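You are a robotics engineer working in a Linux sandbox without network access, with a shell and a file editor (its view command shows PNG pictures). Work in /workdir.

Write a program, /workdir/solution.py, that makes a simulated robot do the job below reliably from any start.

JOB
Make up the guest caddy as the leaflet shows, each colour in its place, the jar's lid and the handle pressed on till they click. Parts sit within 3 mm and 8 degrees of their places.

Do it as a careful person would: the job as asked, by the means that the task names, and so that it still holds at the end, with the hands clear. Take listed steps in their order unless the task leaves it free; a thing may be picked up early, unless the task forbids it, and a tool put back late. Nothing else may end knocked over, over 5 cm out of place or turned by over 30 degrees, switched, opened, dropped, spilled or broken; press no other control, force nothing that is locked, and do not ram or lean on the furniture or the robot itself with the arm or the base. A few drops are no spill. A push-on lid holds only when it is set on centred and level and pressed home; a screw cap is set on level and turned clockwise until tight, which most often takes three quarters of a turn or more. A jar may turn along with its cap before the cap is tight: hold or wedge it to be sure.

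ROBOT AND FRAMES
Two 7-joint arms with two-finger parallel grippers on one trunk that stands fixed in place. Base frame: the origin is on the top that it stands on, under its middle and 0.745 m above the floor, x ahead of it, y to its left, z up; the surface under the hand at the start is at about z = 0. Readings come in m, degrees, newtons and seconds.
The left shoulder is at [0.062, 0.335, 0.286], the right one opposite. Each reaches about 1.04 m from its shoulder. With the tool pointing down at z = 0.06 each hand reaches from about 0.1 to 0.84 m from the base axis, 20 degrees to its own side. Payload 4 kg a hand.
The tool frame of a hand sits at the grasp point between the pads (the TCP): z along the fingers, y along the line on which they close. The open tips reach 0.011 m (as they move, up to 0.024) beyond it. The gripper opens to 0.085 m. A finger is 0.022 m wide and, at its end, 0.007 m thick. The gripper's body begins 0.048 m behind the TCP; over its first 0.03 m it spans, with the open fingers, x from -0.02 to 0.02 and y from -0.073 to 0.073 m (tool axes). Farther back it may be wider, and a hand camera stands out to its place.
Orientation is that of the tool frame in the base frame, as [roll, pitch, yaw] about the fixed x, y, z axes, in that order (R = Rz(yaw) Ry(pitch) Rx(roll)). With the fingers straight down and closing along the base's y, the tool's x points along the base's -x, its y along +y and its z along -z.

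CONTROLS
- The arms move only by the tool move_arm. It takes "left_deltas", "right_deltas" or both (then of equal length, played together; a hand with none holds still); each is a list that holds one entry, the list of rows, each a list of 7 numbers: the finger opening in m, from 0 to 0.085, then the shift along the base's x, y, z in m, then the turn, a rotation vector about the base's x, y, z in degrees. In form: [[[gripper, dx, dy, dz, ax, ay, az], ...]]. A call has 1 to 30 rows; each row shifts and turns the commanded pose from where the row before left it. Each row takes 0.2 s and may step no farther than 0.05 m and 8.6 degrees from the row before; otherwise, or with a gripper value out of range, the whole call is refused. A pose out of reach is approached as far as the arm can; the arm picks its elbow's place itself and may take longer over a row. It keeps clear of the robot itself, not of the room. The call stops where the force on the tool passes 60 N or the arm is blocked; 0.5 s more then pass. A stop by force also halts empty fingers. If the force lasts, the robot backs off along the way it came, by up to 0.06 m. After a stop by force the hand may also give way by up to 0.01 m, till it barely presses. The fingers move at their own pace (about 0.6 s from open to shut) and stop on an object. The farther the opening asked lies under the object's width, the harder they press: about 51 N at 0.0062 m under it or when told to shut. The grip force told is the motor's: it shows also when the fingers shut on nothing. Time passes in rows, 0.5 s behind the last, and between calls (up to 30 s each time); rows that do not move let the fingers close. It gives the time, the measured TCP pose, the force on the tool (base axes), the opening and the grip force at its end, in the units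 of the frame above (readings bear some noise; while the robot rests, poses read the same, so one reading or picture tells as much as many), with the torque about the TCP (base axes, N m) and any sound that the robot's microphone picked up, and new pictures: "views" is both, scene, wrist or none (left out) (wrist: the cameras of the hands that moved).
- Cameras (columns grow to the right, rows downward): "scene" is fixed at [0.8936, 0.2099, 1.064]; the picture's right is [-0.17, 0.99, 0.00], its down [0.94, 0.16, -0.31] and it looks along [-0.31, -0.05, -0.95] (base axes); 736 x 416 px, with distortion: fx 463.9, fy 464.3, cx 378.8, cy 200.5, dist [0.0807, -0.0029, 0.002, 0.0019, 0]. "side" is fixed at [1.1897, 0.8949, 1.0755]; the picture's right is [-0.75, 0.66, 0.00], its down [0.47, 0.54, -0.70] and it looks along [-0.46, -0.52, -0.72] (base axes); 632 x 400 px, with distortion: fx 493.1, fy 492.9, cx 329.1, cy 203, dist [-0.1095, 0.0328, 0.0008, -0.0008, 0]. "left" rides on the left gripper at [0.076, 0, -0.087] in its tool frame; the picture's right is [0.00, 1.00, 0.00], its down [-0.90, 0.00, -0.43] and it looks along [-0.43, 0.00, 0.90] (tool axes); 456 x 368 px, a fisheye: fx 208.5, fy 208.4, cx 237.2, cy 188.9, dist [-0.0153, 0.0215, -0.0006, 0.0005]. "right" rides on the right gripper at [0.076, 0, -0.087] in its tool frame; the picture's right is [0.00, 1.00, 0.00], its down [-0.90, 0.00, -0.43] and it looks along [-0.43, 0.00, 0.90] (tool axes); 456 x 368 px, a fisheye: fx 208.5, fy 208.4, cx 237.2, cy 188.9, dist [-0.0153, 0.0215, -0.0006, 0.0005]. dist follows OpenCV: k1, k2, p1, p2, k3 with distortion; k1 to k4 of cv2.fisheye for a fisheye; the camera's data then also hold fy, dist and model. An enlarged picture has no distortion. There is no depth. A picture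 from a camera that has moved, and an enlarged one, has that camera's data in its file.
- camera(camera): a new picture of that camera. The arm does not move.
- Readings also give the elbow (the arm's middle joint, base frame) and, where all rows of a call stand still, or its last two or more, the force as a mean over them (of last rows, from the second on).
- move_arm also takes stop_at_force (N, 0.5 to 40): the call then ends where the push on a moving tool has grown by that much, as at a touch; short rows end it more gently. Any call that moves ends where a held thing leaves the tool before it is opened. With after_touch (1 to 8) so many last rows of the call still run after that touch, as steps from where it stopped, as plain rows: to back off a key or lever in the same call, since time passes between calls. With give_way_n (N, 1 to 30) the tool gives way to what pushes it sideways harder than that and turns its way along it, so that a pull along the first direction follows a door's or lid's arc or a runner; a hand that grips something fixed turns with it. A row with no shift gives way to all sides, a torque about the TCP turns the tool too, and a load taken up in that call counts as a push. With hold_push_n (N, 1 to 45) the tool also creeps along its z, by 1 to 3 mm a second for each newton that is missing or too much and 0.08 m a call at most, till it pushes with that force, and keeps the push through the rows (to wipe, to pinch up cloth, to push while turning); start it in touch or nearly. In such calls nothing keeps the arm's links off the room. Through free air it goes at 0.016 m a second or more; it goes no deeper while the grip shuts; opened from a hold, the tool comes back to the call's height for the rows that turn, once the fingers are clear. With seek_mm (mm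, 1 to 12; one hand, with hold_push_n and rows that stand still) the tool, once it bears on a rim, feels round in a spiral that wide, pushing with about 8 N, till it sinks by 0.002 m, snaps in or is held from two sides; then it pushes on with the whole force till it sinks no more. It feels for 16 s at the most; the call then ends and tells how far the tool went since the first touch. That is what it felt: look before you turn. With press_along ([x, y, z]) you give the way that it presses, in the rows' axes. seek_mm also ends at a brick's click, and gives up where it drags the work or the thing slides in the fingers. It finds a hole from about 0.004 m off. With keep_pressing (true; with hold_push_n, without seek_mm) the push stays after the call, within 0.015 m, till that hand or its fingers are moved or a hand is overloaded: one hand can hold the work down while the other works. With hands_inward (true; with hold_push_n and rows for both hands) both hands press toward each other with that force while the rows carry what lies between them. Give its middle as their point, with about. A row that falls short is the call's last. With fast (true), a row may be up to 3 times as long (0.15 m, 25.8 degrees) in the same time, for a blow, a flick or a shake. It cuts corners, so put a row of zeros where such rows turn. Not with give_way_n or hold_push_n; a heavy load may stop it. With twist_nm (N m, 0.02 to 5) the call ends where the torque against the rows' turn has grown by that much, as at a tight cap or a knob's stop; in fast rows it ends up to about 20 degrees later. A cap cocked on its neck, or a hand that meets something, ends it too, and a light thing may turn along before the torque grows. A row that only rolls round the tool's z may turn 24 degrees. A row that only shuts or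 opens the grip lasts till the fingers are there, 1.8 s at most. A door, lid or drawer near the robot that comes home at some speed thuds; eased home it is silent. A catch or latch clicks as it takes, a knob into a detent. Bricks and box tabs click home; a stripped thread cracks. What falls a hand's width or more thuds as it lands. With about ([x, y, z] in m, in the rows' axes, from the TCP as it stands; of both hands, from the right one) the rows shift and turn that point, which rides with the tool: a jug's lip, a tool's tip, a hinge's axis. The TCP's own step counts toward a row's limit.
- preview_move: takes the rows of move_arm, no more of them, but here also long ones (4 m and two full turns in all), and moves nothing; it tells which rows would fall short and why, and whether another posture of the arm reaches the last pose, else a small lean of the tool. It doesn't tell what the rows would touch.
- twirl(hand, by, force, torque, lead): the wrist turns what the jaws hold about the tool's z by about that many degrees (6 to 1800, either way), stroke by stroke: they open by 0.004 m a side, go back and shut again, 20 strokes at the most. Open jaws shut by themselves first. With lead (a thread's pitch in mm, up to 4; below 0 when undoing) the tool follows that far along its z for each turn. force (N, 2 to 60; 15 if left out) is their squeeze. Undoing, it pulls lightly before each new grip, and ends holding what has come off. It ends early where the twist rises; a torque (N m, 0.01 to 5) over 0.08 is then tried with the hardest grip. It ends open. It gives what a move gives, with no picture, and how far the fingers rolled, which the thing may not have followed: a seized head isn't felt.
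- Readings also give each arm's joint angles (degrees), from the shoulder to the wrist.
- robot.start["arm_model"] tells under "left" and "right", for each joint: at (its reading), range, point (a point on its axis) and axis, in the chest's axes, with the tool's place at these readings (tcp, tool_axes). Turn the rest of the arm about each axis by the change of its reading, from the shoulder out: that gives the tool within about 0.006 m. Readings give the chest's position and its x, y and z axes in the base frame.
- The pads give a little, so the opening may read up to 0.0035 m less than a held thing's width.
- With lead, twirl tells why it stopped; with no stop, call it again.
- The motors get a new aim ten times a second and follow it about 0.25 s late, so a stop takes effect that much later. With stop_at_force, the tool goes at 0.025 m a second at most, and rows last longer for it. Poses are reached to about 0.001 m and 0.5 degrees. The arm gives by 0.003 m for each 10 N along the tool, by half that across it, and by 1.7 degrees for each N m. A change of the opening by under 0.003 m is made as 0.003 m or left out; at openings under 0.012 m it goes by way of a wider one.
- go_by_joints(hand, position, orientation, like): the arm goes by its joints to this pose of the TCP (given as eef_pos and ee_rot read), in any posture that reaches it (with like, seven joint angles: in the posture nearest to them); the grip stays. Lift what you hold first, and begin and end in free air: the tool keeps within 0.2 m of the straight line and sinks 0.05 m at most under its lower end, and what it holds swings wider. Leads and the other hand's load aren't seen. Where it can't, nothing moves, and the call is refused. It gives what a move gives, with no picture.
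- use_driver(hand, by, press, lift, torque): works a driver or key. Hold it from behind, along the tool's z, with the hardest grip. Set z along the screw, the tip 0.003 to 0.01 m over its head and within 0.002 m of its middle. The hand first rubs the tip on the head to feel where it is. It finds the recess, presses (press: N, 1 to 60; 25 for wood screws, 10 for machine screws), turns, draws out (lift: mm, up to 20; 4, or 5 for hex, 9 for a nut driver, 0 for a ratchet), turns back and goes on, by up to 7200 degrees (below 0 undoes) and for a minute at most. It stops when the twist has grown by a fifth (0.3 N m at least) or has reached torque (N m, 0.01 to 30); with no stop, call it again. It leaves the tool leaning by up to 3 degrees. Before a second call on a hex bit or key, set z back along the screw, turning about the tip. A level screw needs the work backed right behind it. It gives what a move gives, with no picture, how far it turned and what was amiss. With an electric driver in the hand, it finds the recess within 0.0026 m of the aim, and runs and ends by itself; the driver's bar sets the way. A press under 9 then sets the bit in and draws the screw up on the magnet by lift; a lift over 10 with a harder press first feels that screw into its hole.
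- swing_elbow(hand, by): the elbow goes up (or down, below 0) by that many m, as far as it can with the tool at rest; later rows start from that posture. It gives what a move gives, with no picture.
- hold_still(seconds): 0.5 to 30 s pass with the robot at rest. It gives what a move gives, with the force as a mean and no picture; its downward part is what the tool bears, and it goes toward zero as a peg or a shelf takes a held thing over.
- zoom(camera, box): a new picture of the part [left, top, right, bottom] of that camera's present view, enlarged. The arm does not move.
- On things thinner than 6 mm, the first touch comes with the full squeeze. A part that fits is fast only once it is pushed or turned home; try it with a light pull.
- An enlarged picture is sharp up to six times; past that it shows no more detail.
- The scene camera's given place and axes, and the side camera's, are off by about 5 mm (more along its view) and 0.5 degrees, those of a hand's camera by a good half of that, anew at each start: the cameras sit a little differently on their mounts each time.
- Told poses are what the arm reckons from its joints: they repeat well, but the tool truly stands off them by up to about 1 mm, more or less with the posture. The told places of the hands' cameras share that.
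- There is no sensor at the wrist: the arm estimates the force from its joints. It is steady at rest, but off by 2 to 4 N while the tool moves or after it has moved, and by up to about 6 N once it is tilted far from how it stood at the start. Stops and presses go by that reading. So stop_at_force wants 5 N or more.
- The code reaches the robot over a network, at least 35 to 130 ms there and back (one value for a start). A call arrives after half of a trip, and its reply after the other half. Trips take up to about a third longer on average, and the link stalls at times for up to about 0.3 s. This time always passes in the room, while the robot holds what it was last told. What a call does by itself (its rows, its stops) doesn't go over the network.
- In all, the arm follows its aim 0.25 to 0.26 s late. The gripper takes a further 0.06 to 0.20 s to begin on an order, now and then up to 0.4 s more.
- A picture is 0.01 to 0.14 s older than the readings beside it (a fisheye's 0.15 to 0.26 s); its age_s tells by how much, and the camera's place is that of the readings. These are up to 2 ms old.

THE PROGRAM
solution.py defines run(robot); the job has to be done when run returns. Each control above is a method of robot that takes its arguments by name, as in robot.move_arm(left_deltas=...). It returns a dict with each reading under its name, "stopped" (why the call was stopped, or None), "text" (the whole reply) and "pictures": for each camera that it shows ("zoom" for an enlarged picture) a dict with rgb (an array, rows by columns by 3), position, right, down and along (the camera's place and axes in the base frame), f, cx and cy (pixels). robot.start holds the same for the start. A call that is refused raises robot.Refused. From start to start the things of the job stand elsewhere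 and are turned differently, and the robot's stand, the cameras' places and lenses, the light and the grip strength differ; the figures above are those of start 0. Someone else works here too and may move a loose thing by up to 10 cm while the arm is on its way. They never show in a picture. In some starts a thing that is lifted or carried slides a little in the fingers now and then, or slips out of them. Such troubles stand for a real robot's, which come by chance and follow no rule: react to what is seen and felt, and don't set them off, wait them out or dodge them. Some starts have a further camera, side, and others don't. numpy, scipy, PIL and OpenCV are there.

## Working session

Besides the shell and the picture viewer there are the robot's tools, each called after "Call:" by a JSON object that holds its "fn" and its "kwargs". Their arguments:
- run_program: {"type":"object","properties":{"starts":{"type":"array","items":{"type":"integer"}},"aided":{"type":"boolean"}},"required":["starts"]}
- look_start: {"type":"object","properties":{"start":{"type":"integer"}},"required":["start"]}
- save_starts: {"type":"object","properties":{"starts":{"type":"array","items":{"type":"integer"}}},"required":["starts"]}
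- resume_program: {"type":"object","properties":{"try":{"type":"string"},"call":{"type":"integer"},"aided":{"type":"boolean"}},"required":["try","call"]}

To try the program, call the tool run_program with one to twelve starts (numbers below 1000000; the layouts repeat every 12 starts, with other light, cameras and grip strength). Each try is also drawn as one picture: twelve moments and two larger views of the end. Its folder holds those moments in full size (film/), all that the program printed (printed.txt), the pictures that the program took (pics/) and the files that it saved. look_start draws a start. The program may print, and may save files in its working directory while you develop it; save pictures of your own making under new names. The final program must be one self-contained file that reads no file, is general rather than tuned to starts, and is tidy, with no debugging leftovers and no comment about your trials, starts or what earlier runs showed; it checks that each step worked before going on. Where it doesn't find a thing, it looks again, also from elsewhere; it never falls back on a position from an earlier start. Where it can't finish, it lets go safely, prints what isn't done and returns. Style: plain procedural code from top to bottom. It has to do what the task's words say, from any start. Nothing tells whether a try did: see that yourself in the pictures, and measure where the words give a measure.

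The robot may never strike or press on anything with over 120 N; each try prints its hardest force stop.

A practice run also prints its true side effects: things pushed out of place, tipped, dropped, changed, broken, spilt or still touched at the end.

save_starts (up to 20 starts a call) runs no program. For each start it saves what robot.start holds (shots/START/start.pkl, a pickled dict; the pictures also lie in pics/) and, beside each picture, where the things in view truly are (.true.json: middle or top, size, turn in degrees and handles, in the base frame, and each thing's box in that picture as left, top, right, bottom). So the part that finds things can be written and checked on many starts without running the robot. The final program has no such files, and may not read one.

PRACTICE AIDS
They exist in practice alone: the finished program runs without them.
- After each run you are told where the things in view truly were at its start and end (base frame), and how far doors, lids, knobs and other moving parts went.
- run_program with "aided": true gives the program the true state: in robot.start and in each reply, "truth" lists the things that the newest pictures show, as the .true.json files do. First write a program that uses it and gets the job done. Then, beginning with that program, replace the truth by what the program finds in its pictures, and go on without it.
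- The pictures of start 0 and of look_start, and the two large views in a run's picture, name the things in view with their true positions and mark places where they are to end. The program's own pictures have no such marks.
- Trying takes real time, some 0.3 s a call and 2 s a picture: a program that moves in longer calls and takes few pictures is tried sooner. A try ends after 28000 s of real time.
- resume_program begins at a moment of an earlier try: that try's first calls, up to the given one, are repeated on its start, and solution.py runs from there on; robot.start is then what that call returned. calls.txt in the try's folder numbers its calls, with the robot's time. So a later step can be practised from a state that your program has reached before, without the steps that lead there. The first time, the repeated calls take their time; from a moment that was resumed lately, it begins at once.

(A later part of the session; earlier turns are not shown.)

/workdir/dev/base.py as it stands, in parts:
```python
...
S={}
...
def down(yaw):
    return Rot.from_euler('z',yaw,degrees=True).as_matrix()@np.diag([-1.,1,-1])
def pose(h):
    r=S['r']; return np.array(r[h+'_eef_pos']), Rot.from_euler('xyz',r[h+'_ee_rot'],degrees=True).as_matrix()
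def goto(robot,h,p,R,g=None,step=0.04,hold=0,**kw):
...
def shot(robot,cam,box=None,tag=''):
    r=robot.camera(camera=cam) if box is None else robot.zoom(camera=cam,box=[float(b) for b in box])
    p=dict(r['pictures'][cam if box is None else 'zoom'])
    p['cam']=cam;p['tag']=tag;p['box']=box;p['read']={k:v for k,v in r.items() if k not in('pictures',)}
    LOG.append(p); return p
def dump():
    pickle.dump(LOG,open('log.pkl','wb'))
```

```bash
cd /workdir; ls runs/004_start10; head -75 runs/004_start10/printed.txt | cut -c1-700; python3 -c "
import cv2, numpy as np, pickle
L=pickle.load(open('runs/004_start10/log.pkl','rb'))
ims=[p['rgb'][:,:,::-1] for p in L][:12]
cv2.imwrite('dev/b.png', np.vstack([np.hstack(ims[i:i+4]) for i in range(0,12,4)]))
"
```

```text
calls.txt
film
film.png
log.pkl
pics
printed.txt
solution.py
/workdir/runs/004_start10 True
right goto [ 0.45 -0.25  0.3 ] err [ 0.3 -0.7  0.5] [ 0.2 -0.  -0.1] F [1.3, -1.5, -0.1] w 0.0852 0.1 None t 2.1 [16.7, 13.0, 7.0, 92.8, -1.8, 74.2, 170.6]
left goto [0.55 0.4  0.3 ] err [-0.5  0.9  0.1] [0. 0. 0.] F [0.2, -1.4, -0.5] w 0.0852 0.2 None t 4.8 [5.3, 26.6, 22.6, 74.5, -10.1, 80.8, -163.2]
left goto [0.58 0.21 0.2 ] err [ 0.2 -0.4 -0.8] [ 0.2  0.1 -0.1] F [0.3, -3.0, -0.6] w 0.0852 0.1 None t 6.5 [34.4, 38.8, 38.7, 78.1, -24.2, 71.5, -174.2]
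left goto [0.58 0.21 0.2 ] err [-0.1  0.1  0.1] [-0.  0. -0.] F [0.1, -0.8, 0.0] w 0.0852 0.2 None t 8.0 [35.0, 38.9, 40.0, 78.2, -25.2, 71.8, -173.4]
left goto [0.58 0.21 0.2 ] err [-0.2  0.   0.1] [-0.   0.  -0.1] F [2.0, -1.0, 0.5] w 0.0852 0.1 None t 8.7 [35.9, 39.4, 41.9, 78.3, -26.4, 72.3, -172.5]
left goto [0.58 0.21 0.2 ] err [0.6 0.  0.2] [-0.  0. -0.] F [0.9, -2.7, -0.6] w 0.0852 0.0 None t 9.4 [35.8, 39.5, 41.9, 78.0, -26.5, 72.4, -172.5]
1.63 times; it has an f, cx and cy of its own {'position': array([0.5051, 0.2102, 0.2873]), 'right': array([-2.0e-04,  1.0e+00, -1.4e-03]), 'down': array([9.034e-01, 9.000e-04, 4.288e-01]), 'along': array([ 0.4288, -0.0013, -0.9034]), 'f': 340.2, 'cx': 235.9, 'cy': 243.9, 'age_s': 0.183, 'cam': 'left', 'tag': '', 'box': [120, 90, 348, 274]}
3.82 times; it has an f, cx and cy of its own {'position': array([0.5051, 0.2102, 0.2873]), 'right': array([-2.0e-04,  1.0e+00, -1.5e-03]), 'down': array([9.034e-01, 8.000e-04, 4.288e-01]), 'along': array([ 0.4288, -0.0013, -0.9034]), 'f': 796.6, 'cx': 228.5, 'cy': 239.9, 'age_s': 0.176, 'cam': 'left', 'tag': '', 'box': [180, 140, 294, 232]}
1.76 times; it has an f, cx and cy of its own {'position': array([0.5051, 0.2102, 0.2873]), 'right': array([-1.0e-04,  1.0e+00, -1.5e-03]), 'down': array([9.034e-01, 8.000e-04, 4.288e-01]), 'along': array([ 0.4288, -0.0013, -0.9034]), 'f': 367.0, 'cx': 655.5, 'cy': 298.8, 'age_s': 0.16, 'cam': 'left', 'tag': '', 'box': [20, 120, 134, 212]}
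0.51 times; it has an f, cx and cy of its own {'position': array([0.5051, 0.2102, 0.2873]), 'right': array([-1.0e-04,  1.0e+00, -1.5e-03]), 'down': array([9.034e-01, 8.000e-04, 4.288e-01]), 'along': array([ 0.4288, -0.0013, -0.9034]), 'f': 106.3, 'cx': 227.8, 'cy': 227.8, 'age_s': 0.176, 'cam': 'left', 'tag': '', 'box': [0, 0, 456, 368]}
3.10 times; it has an f, cx and cy of its own {'position': array([0.5051, 0.2102, 0.2873]), 'right': array([-1.0e-04,  1.0e+00, -1.4e-03]), 'down': array([9.033e-01, 8.000e-04, 4.289e-01]), 'along': array([ 0.4289, -0.0013, -0.9033]), 'f': 645.7, 'cx': 313.4, 'cy': -181.0, 'age_s': 0.16, 'cam': 'left', 'tag': '', 'box': [160, 250, 274, 342]}
time: 11.4
left_eef_pos: [0.5805, 0.21, 0.2002]
left_ee_rot: [-180.0, 0.0, 180.0]
left_force: [0.9, -2.6, -0.6]
left_mean force: [0.94, -2.67, -0.68]
left_torque: [0.48, 0.12, -0.07]
left_width: 0.0852
left_finger_force: 0.0
left_joint angles: [35.8, 39.5, 41.9, 78.0, -26.5, 72.4, -172.5]
left_elbow: [0.2839, 0.177, 0.6081]
right_eef_pos: [0.4502, -0.25, 0.3]
right_ee_rot: [180.0, 0.0, -180.0]
right_force: [0.6, -1.5, 0.1]
right_mean force: [0.53, -1.47, 0.09]
right_torque: [0.16, 0.05, 0.08]
right_width: 0.0852
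right_finger_force: 0.0
right_joint angles: [16.9, 13.0, 7.0, 92.9, -1.7, 74.2, 170.3]
right_elbow: [0.1529, -0.3071, 0.6959]
chest position: [0.0001, 0.0, 0.2857]
chest axes: [[1.0, 0.0, 0.0], [0.0, 1.0, 0.0], [0.0, 0.0, 1.0]] dict_keys(['stopped', 'text', 'time', 'left_eef_pos', 'left_ee_rot', 'left_force', 'left_mean force', 'left_torque', 'left_width', 'left_finger_force', 'left_joint angles', 'left_elbow', 'right_eef_pos', 'right_ee_rot', 'right_force', 'right_mean force', 'right_torque', 'right_width', 'right_finger_force', 'right_joint angles', 'right_elbow', 'chest position', 'chest axes', 'pictures'])
0.0003 [0.5805, 0.21, 0.2002] [-180.0, 0.0, 180.0] [0.9, -2.7, -0.7] 12.1
0.0003 [0.5806, 0.21, 0.2011] [-180.0, 0.0, 180.0] [1.1, -3.1, -1.3] 12.9
0.0003 [0.5809, 0.2109, 0.2014] [-180.0, 0.0, 180.0] [0.4, -3.9, -1.4] 13.6
-0.0003 [0.5808, 0.21, 0.2012] [-180.0, 0.0, 180.0] [-1.0, -2.8, -1.1] 14.5
-0.0003 [0.5807, 0.2098, 0.2] [-180.0, 0.0, 180.0] [0.2, -2.4, -0.4] 15.2
0.001 [0.5815, 0.2111, 0.2014] [-180.0, 0.0, 180.0] [0.9, -1.9, -1.9] 16.0
-0.001 [0.5806, 0.2095, 0.201] [-180.0, 0.0, 180.0] [1.8, -1.6, -1.7] 16.7
0 [0.5806, 0.2096, 0.2007] [-180.0, 0.0, 180.0] [1.8, -1.5, -1.9] 17.4
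0 [0.5806, 0.2095, 0.2008] [-180.0, 0.0, 180.0] [1.8, -1.5, -1.8] 18.2
{'stopped': None, 'text': 'left hand would fall short: row 1 (row 1: joint 6, 7 at its end (1 is at the shoulder); short by 0.239 m and 68.0 degrees; another posture of the arm reaches the last pose)', 'left hand would fall short': 'row 1 (row 1: joint 6, 7 at its end (1 is at the shoulder); short by 0.239 m and 68.0 degrees; another posture of the arm reaches the last pose)', 'pictures': {}}
left goto [0.58 0.21 0.2 ] err [-0.2 -0.1 -0.1] [-0.  -0.   0.5] F [2.1, -2.7, -2.0] w 0.0703 0.1 None t 19.6 [35.9, 39.4, 42.0, 78.3, -26.5, 72.3, -172.9]
left goto [0.58 0.21 0.2 ] err [0.1 0.7 0.1] [0. 0. 0.] F [1.5, -1.3, -0.9] w 0.0583 0.1 None t 20.9 [35.8, 39.4, 41.9, 78.3, -26.4, 72.2, -172.4]
left goto [0.58 0.21 0.2 ] err [-0.4 -0.2 -0.2] [0. 0. 0.] F [1.1, -1.2, 0.2] w 0.0404 0.0 None t 22.7 [35.9, 39.4, 41.9, 78.3, -26.5, 72.2, -172.5]
left goto [0.58 0.21 0.2 ] err [-0.4 -0.2 -0.2] [0. 0. 0.] F [1.1, -1.2, 0.2] w 0.0271 0.1 None t 24.3 [35.9, 39.4, 41.9, 78.3, -26.5, 72.2, -172.5]
left goto [0.58 0.21 0.2 ] err [1.  0.7 0. ] [0. 0. 0.] F [1.2, -0.9, -0.8] w 0.0124 0.1 None t 25.9 [35.7, 39.5, 41.9, 78.0, -26.5, 72.3, -172.4]
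left goto [0.58 0.21 0.2 ] err [ 0.  -0.2  0.1] [0. 0. 0.] F [-0.7, -0.5, 0.4] w 0.0067 0.1 None t 27.3 [35.9, 39.4, 41.9, 78.3, -26.5, 72.2, -172.5]
left goto [0.58 0.21 0.2 ] err [ 0.  -0.2  0. ] [0. 0. 0.] F [-0.6, -0.5, 0.5] w 0.0 26.9 None t 28.9 [35.9, 39.4, 41.9, 78.3, -26.5, 72.2, -172.5]Traceback (most recent call last):
  File "<string>", line 5, in <module>
    cv2.imwrite('dev/b.png', np.vstack([np.hstack(ims[i:i+4]) for i in range(0,12,4)]))
                                        ~~~~~~~~~^^^^^^^^^^^^
    return _nx.concatenate(arrs, 1, dtype=dtype, casting=casting)
           ~~~~~~~~~~~~~~~^^^^^^^^^^^^^^^^^^^^^^^^^^^^^^^^^^^^^^^
ValueError: all the input array dimensions except for the concatenation axis must match exactly, but along dimension 0, the array at index 0 has size 368 and the array at index 1 has size 456
```

View /workdir/dev/b.png

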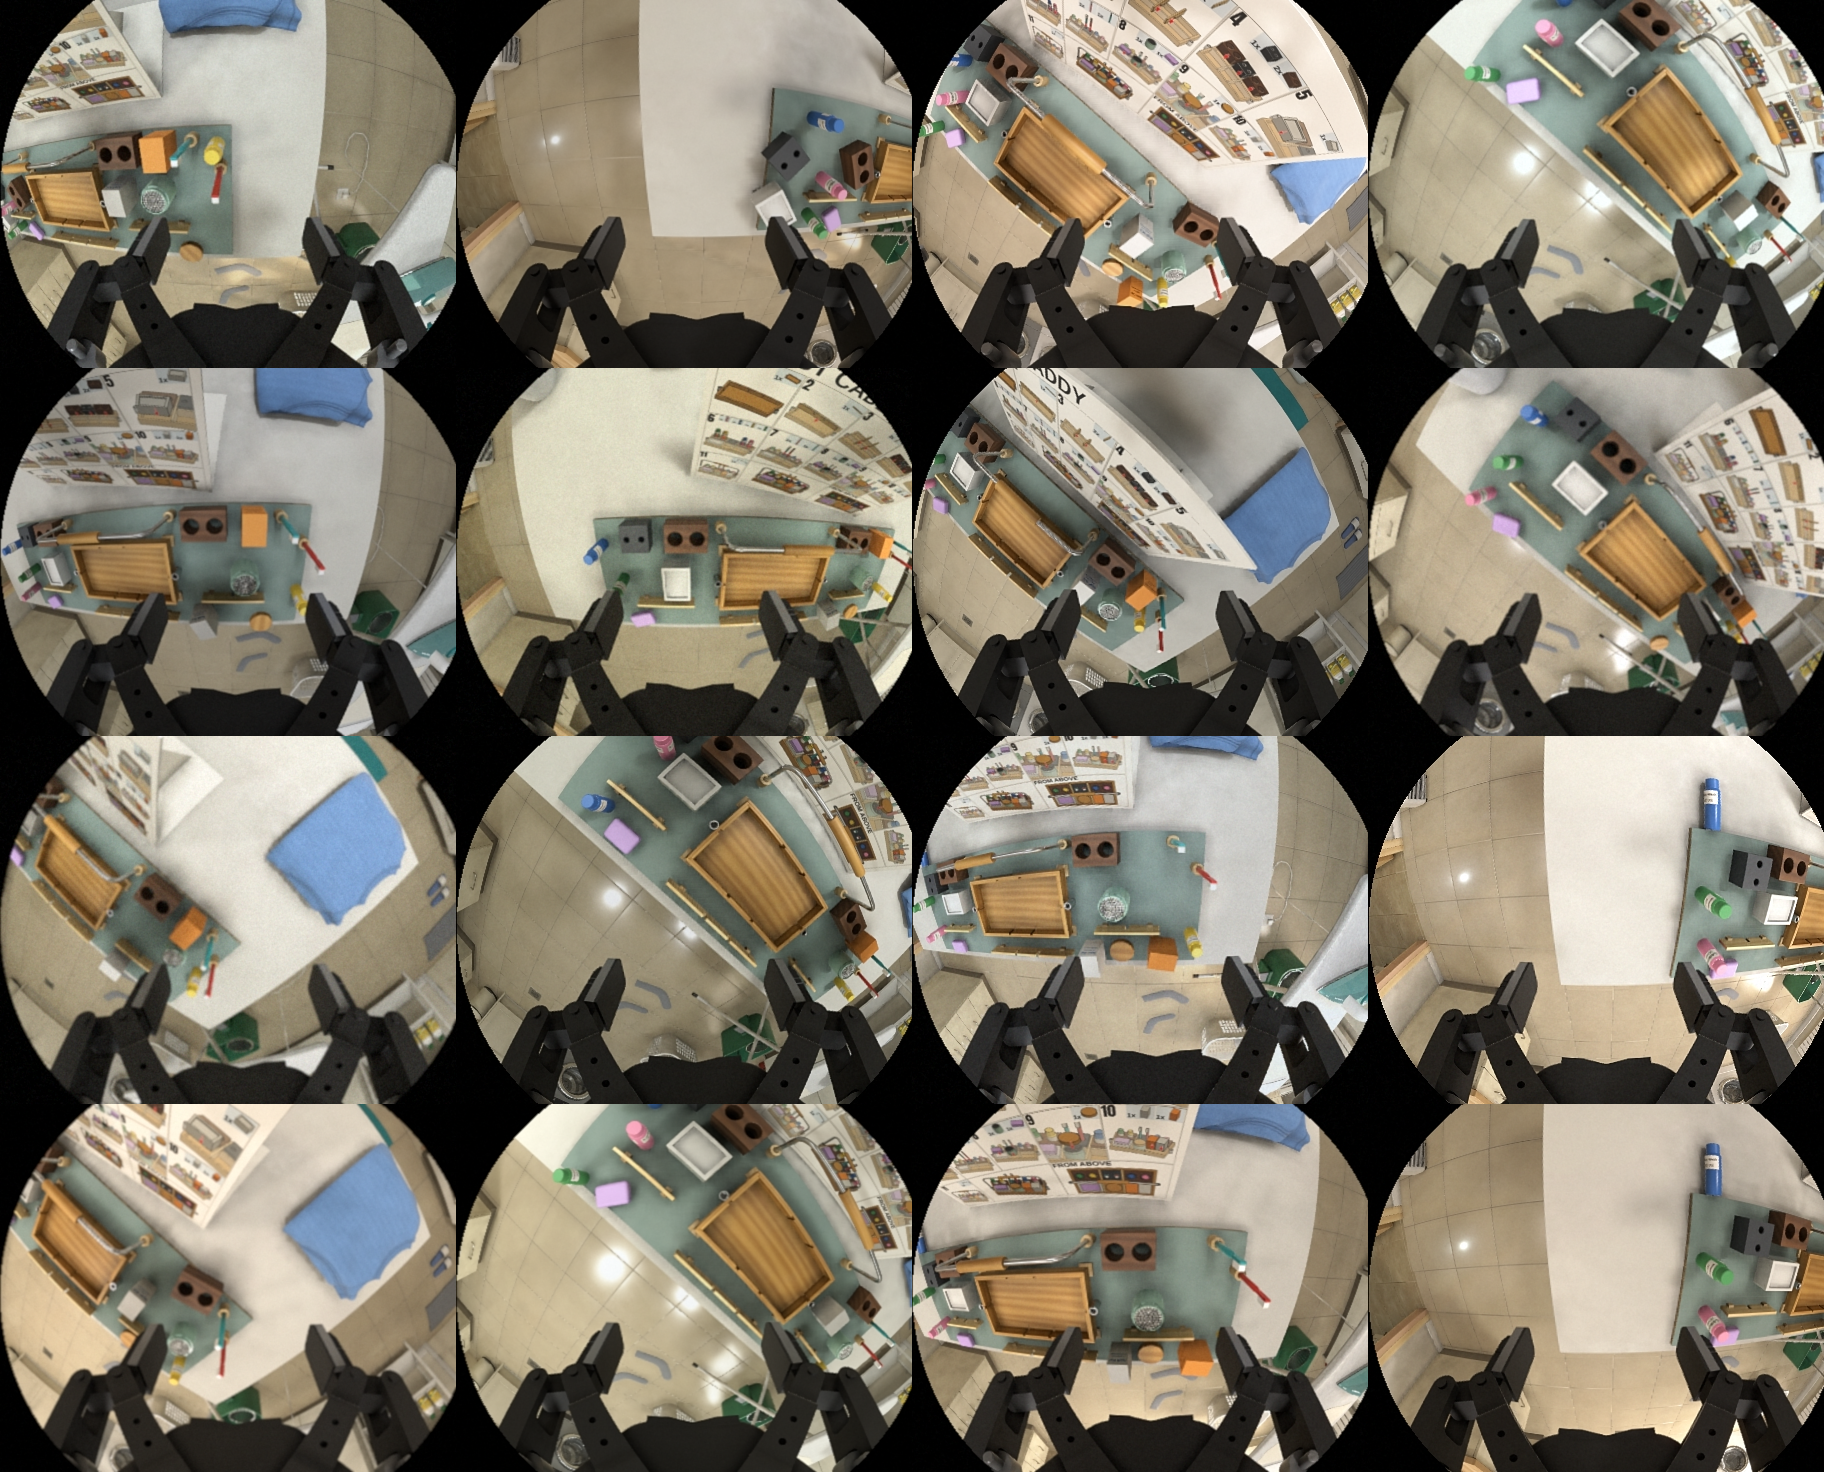

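```bash
cd /workdir; cat > dev/mont.py <<'E'
import cv2, numpy as np
def mont(ims,out,cols=4,labels=None,bgr=False):
    h=max(i.shape[0] for i in ims); w=max(i.shape[1] for i in ims)
    rows=(len(ims)+cols-1)//cols
    M=np.zeros((rows*h,cols*w,3),np.uint8)
    for k,i in enumerate(ims):
        i=np.ascontiguousarray(i if bgr else i[:,:,::-1]).copy()
        cv2.putText(i,str(labels[k] if labels else k),(4,16),0,0.5,(0,255,255),1)
        M[k//cols*h:k//cols*h+i.shape[0],k%cols*w:k%cols*w+i.shape[1]]=i
    cv2.imwrite(out,M)
E
python3 -c "
import sys; sys.path.insert(0,'dev')
from mont import *
import pickle
L=pickle.load(open('runs/004_start10/log.pkl','rb'))
mont([p['rgb'] for p in L][:12],'dev/b.png')
"
```

```text
(no output)
```

View /workdir/dev/b.png

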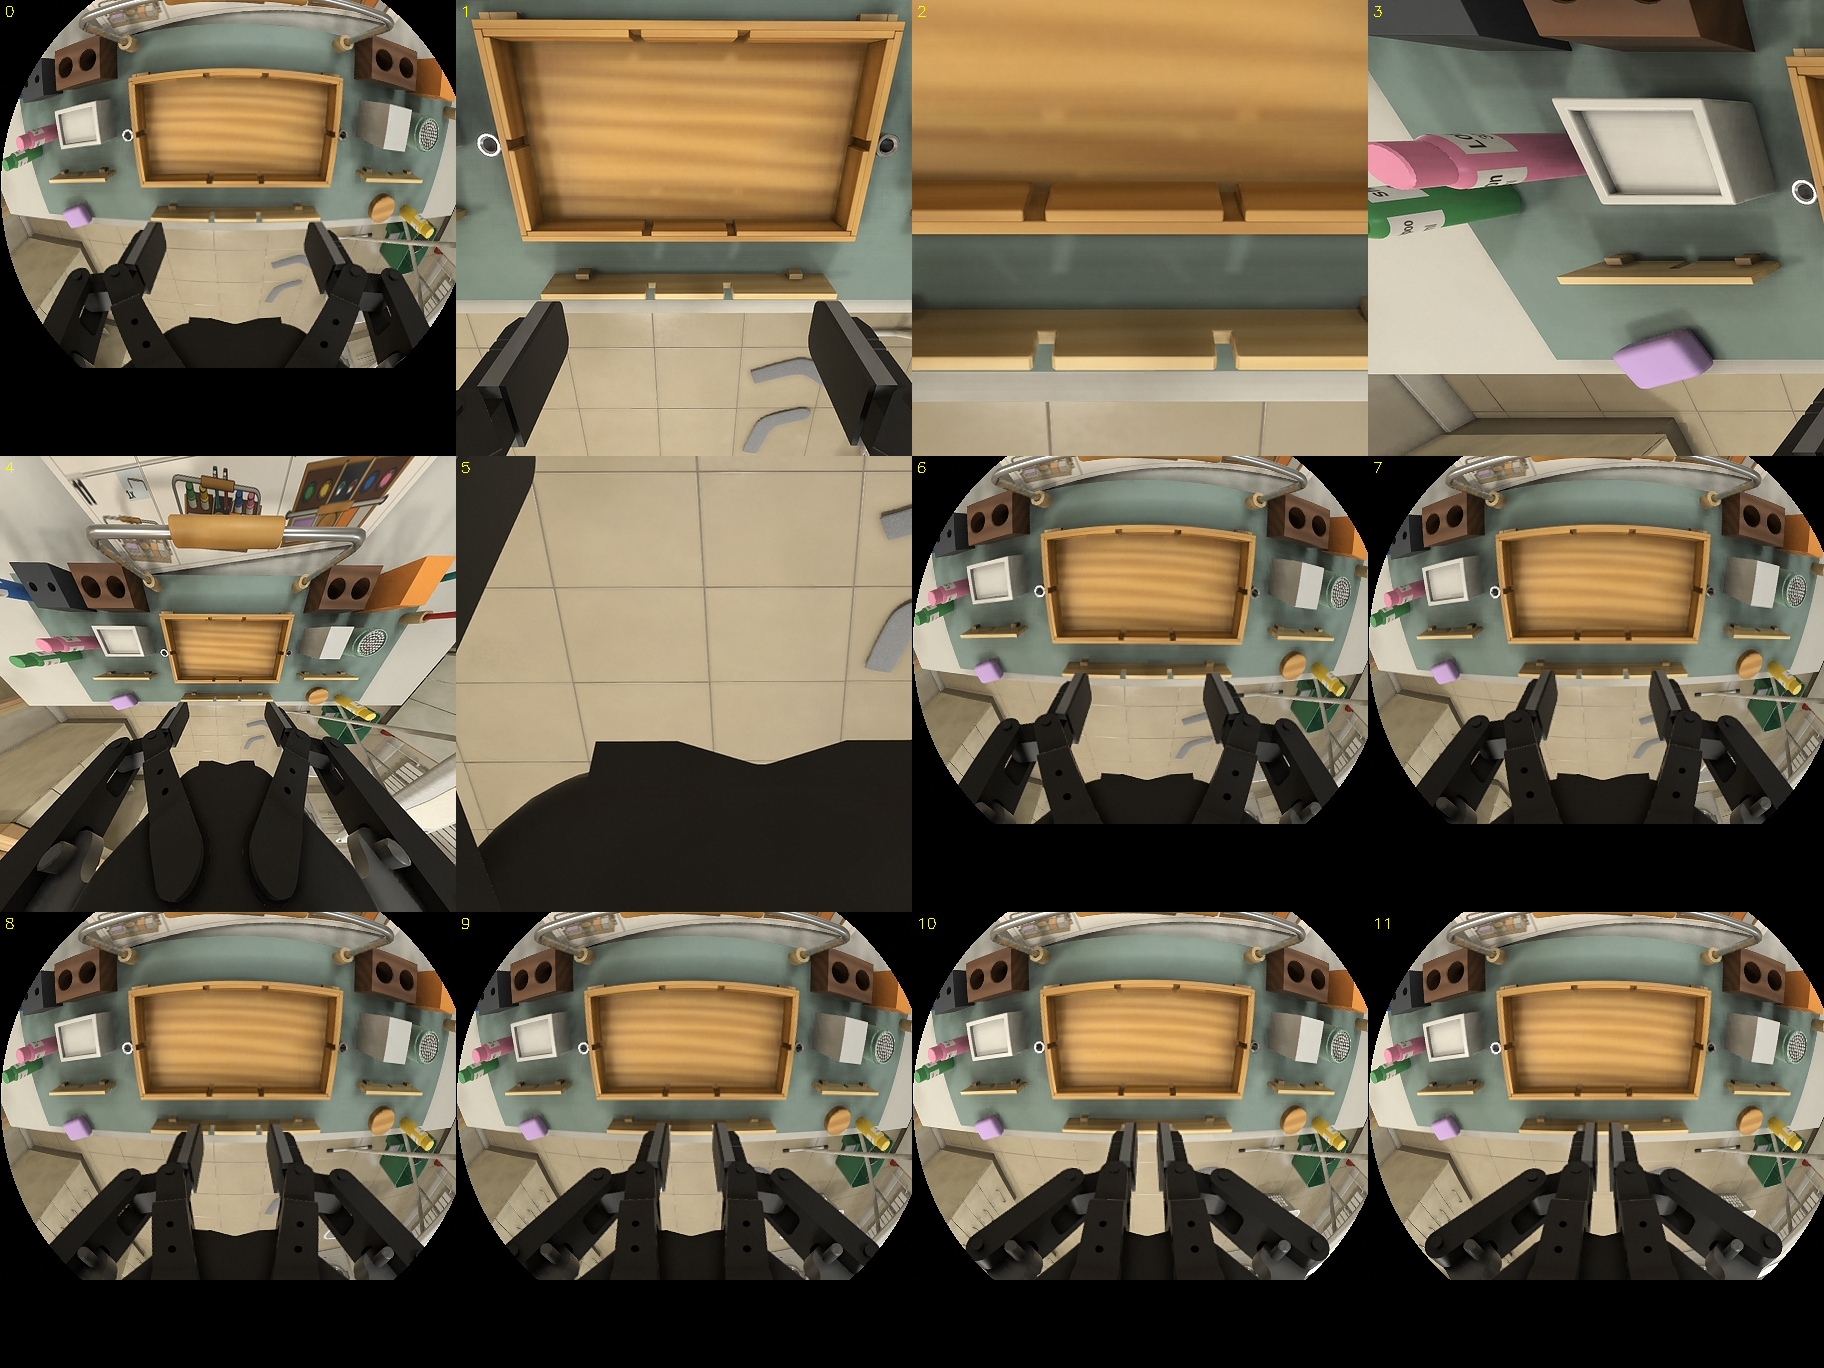

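```bash
cd /workdir; cat >> dev/base.py <<'E'
def axes(p): return np.array([p['right'],p['down'],p['along']],float)
def project(p,X):
    c=(np.atleast_2d(X)-p['position'])@axes(p).T
    x,y=c[:,0]/c[:,2],c[:,1]/c[:,2]
    m=p.get('model')
    if m=='fisheye':
        r=np.hypot(c[:,0],c[:,1])+1e-12; t=np.arctan2(r,c[:,2]); k=p['dist']
        s=t*(1+k[0]*t**2+k[1]*t**4+k[2]*t**6+k[3]*t**8)/r
        x,y=c[:,0]*s,c[:,1]*s
    elif m=='radial':
        k=p['dist']; r2=x*x+y*y; s=1+k[0]*r2+k[1]*r2**2+k[4]*r2**3
        x,y=x*s+2*k[2]*x*y+k[3]*(r2+2*x*x),y*s+k[2]*(r2+2*y*y)+2*k[3]*x*y
    return np.c_[p['f']*x+p['cx'],p.get('fy',p['f'])*y+p['cy']]
def camnow(robot,cam):
    p=dict(robot.start['pictures'][cam])
    if cam in('left','right'):
        t,R=pose(cam)
        p['position']=t+R@[0.076,0,-0.087]
        p['right']=R@[0,1,0]; p['down']=R@[-0.903,0,-0.43]; p['along']=R@[-0.43,0,0.903]
    return p
def zoomat(robot,cam,c,half,tag=''):
    p=camnow(robot,cam)
    half=np.broadcast_to(half,3)
    P=np.array(c)+np.array([[a,b,d] for a in(-1,1) for b in(-1,1) for d in(-1,1)])*half
    uv=project(p,P); H,W=p['rgb'].shape[:2]
    b=[max(0,uv[:,0].min()),max(0,uv[:,1].min()),min(W,uv[:,0].max()),min(H,uv[:,1].max())]
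    try: return shot(robot,cam,b,tag)
    except robot.Refused as e: print('refused',e,b)
E
cat > solution.py <<'E'
import sys; sys.path.insert(0,'/workdir/dev')
from base import *
def run(robot):
    S['r']=robot.start
    Z=lambda *a,**k: zoomat(robot,*a,**k)
    try:
        goto(robot,'right',[0.45,-0.25,0.3],down(0))
        goto(robot,'left',[0.55,0.40,0.3],down(0))
        for cam in ('scene','side'):
            Z(cam,[0.425,0.21,0.09],[0.01,0.15,0.08],'handle'); Z(cam,[0.54,0.21,0.03],[0.08,0.15,0.02],'tray')
        for n,c,h in [('brush',[0.45,0.58,0.075],[0.03,0.03,0.06]),('jar',[0.53,0.49,0.04],0.03),('lid',[0.67,0.47,0.02],0.03),('short',[0.605,0.465,0.03],[0.01,0.07,0.02]),('sock',[0.54,0.345,0.03],0.02),('hfoot',[0.425,0.345,0.03],0.02)]:
            Z('side',c,h,n)
        goto(robot,'left',[0.60,0.21,0.22],down(-10))
        for yaw,(x,y) in [(-10,(0.60,0.21)),(-90,(0.55,0.21)),(-180,(0.53,0.21)),(-270,(0.55,0.21))]:
            goto(robot,'left',[x,y,0.22],down(yaw))
            Z('left',[0.54,0.21,0.03],[0.08,0.15,0.02],'tray')
            for dy in(-0.13,0.13): Z('left',[0.54,0.21+dy,0.04],0.02,'slot')
            Z('left',[0.475,0.21,0.04],[0.01,0.045,0.02],'slot2')
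            Z('left',[0.668,0.21,0.03],[0.01,0.13,0.02],'long')
        goto(robot,'left',[0.60,0.21,0.22],down(-180))
        Z('left',[0.425,0.21,0.09],[0.01,0.15,0.08],'handle')
        for dy in(-0.135,0.135):
            Z('left',[0.425,0.21+dy,0.03],0.025,'hfoot'); Z('left',[0.425,0.21+dy,0.14],0.03,'htop')
        Z('left',[0.425,0.21,0.15],[0.02,0.05,0.03],'hgrip')
        shot(robot,'left',tag='leaf')
        for yaw,(x,y) in [(-180,(0.56,0.49)),(-90,(0.54,0.52)),(0,(0.58,0.49))]:
            goto(robot,'left',[x,y,0.2],down(yaw))
            for n,c,h in [('brush',[0.428,0.554,0.075],[0.015,0.015,0.065]),('brush2',[0.478,0.602,0.12],0.025),('jar',[0.53,0.49,0.04],0.033),('lid',[0.67,0.47,0.02],0.035),('short',[0.605,0.465,0.03],[0.01,0.07,0.02]),('block',[0.437,0.415,0.034],[0.03,0.045,0.022]),('carton',[0.522,0.406,0.047],[0.03,0.02,0.035]),('bottle',[0.681,0.546,0.054],[0.015,0.015,0.045])]:
                Z('left',c,h,n)
        for yaw,(x,y) in [(0,(0.58,-0.08)),(-90,(0.55,-0.08)),(-180,(0.53,-0.08))]:
            goto(robot,'right',[x,y,0.2],down(yaw))
            for n,c,h in [('dish',[0.522,-0.005,0.034],[0.03,0.045,0.022]),('tblock',[0.437,-0.095,0.034],[0.03,0.03,0.022]),('soap',[0.687,-0.092,0.023],[0.03,0.035,0.012]),('bottle',[0.525,-0.095,0.054],[0.015,0.015,0.045]),('short',[0.605,-0.045,0.03],[0.01,0.07,0.02])]:
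                Z('right',c,h,n)
    finally: dump()
E
```

```text
(no output)
```

Call:
{"fn": "run_program", "kwargs": {"starts": [10]}}

```text
start 10: the program ran to its end; ended at 41 s after 90 calls; force stops 0; side effects: none; picture: runs/005_start10/film.png
truly, at the start (base frame, m): long divider middle [0.668, 0.21, 0.029], turned 90.0 degrees; short divider middle [0.605, -0.045, 0.029], turned 90.0 degrees; short divider middle [0.605, 0.465, 0.029], turned 90.0 degrees; bottle block middle [0.437, 0.005, 0.034], turned 90.0 degrees; bottle block middle [0.437, 0.415, 0.034], turned 90.0 degrees; toothbrush block middle [0.437, -0.095, 0.034], turned 90.0 degrees; soap dish middle [0.522, -0.005, 0.034], turned 90.0 degrees; lavender soap middle [0.687, -0.092, 0.023], turned 106.0 degrees; travel shampoo bottle middle [0.553, -0.162, 0.054], turned -78.0 degrees; travel conditioner bottle middle [0.681, 0.546, 0.054], turned -112.0 degrees; travel body wash bottle middle [0.437, -0.172, 0.054], turned 90.0 degrees; travel lotion bottle middle [0.525, -0.095, 0.054], turned 90.0 degrees; travel toothbrush middle [0.428, 0.554, 0.076], turned 90.0 degrees; travel toothbrush middle [0.478, 0.602, 0.076], turned 90.0 degrees; bath cap carton middle [0.437, 0.502, 0.047], turned 90.0 degrees; nail kit carton middle [0.522, 0.406, 0.047], turned 90.0 degrees
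truly, at the end (base frame, m): long divider middle [0.668, 0.21, 0.029], turned 90.0 degrees; short divider middle [0.605, -0.045, 0.029], turned 90.0 degrees; short divider middle [0.605, 0.465, 0.029], turned 90.0 degrees; bottle block middle [0.437, 0.005, 0.034], turned 90.0 degrees; bottle block middle [0.437, 0.415, 0.034], turned 90.0 degrees; toothbrush block middle [0.437, -0.095, 0.034], turned 90.0 degrees; soap dish middle [0.522, -0.005, 0.034], turned 90.0 degrees; lavender soap middle [0.687, -0.092, 0.023], turned 106.0 degrees; travel shampoo bottle middle [0.553, -0.162, 0.054], turned -78.0 degrees; travel conditioner bottle middle [0.681, 0.546, 0.054], turned -112.0 degrees; travel body wash bottle middle [0.437, -0.172, 0.054], turned 90.0 degrees; travel lotion bottle middle [0.525, -0.095, 0.054], turned 90.0 degrees; travel toothbrush middle [0.428, 0.554, 0.076], turned 90.0 degrees; travel toothbrush middle [0.478, 0.602, 0.076], turned 90.0 degrees; bath cap carton middle [0.437, 0.502, 0.047], turned 90.0 degrees; nail kit carton middle [0.522, 0.406, 0.047], turned 90.0 degrees
right goto [ 0.45 -0.25  0.3 ] err [ 0.3 -0.7  0.5] [ 0.2 -0.  -0.1] F [1.3, -1.5, -0.1] w 0.0852 0.1 None t 2.1 [16.7, 13.0, 7.0, 92.8, -1.8, 74.2, 170.6]
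left goto [0.55 0.4  0.3 ] err [-0.5  0.9  0.1] [0. 0. 0.] F [0.2, -1.4, -0.5] w 0.0852 0.2 None t 4.8 [5.3, 26.6, 22.6, 74.5, -10.1, 80.8, -163.2]
left goto [0.6  0.21 0.22] err [-0.4 -0.4 -0.3] [0.25 0.26 0.1 ] F [0.0, -0.4, -0.1] w 0.0852 0.1 None t 7.0 [24.3, 37.9, 22.3, 70.5, -13.7, 74.5, -172.7]
left goto [0.6  0.21 0.22] err [ 0.8  0.1 -0.6] [ 0.06 -0.21  0.1 ] F [0.6, -2.3, -1.0] w 0.0852 0.2 None t 8.5 [24.2, 37.6, 22.2, 71.0, -13.8, 73.7, -172.5]
left goto [0.55 0.21 0.22] err [-0.1 -0.1  1.6] [-0.2  0.2 -0.3] F [0.4, -1.6, -0.7] w 0.0852 0.1 None t 11.5 [15.9, 30.4, 3.9, 81.6, -2.3, 68.3, -101.4]
left goto [0.53 0.21 0.22] err [-0.9  0.1  0.3] [ 0.3 -0.1  0.2] F [0.2, -1.3, -0.2] w 0.0852 0.1 None t 14.6 [2.7, 29.4, -18.3, 85.5, 10.0, 66.7, -23.0]
left goto [0.55 0.21 0.22] err [-0.7 -0.2  0.3] [ 0.2  0.2 -0.1] F [0.4, -1.8, -0.8] w 0.0852 0.1 None t 17.8 [-9.3, 36.5, -40.3, 80.5, 24.0, 71.9, 57.1]
left goto [0.6  0.21 0.22] err [ 0.4 -0.9  0.2] [-0.1  0.  -0.1] F [1.3, -3.8, -0.6] w 0.0852 0.1 None t 21.0 [4.0, 38.1, -15.9, 69.7, 10.0, 73.4, -19.4]
left goto [0.56 0.49 0.2 ] err [ 0.1  0.7 -0.2] [ 0.2 -0.2  0.4] F [0.2, -1.7, -1.2] w 0.0852 0.1 None t 23.6 [-27.3, 35.3, -16.2, 79.0, 10.2, 66.9, 9.6]
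left goto [0.54 0.52 0.2 ] err [-0.5 -1.1  0.4] [ 0.1 -0.2 -0.2] F [0.6, -1.4, 0.3] w 0.0852 0.1 None t 26.9 [-17.3, 32.7, 7.2, 81.8, -4.2, 65.5, -64.7]
left goto [0.58 0.49 0.2 ] err [0.8 0.1 0.1] [ 0.1 -0.1  0. ] F [0.8, -1.1, 0.2] w 0.0852 0.1 None t 30.3 [-1.5, 38.3, 28.7, 75.3, -18.3, 70.8, -149.1]
right goto [ 0.58 -0.08  0.2 ] err [ 0.1 -0.3  0.5] [0. 0. 0.] F [1.5, -0.2, 0.3] w 0.0852 0.0 None t 33.2 [27.6, 41.0, 4.2, 66.2, -2.9, 72.8, 156.4]
right goto [ 0.55 -0.08  0.2 ] err [-0.4 -0.7  0.4] [ 0.1 -0.1 -0. ] F [-0.3, 0.5, -0.7] w 0.0852 0.0 None t 36.4 [40.8, 38.4, 25.8, 74.2, -16.7, 70.9, 75.5]
right goto [ 0.53 -0.08  0.2 ] err [ 0.2  2.  -0.4] [0.4 0.2 0.2] F [1.5, 0.7, -0.4] w 0.0852 0.1 None t 40.3 [53.5, 40.9, 47.5, 78.4, -30.6, 73.9, -4.3]
```

```bash
cd /workdir; python3 -c "
import sys; sys.path.insert(0,'dev')
from mont import *
import pickle
L=pickle.load(open('runs/005_start10/log.pkl','rb'))
print(len(L))
lab=[f'{i} '+p['tag'] for i,p in enumerate(L)]
def m(a,b,o,c=4): mont([p['rgb'] for p in L[a:b]],o,c,lab[a:b])
m(2,10,'dev/a.png',3)
m(10,22,'dev/b.png'); m(25,37,'dev/c.png'); m(37,49,'dev/d.png'); m(49,61,'dev/e.png'); m(61,73,'dev/f.png')
"
```

```text
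76
```

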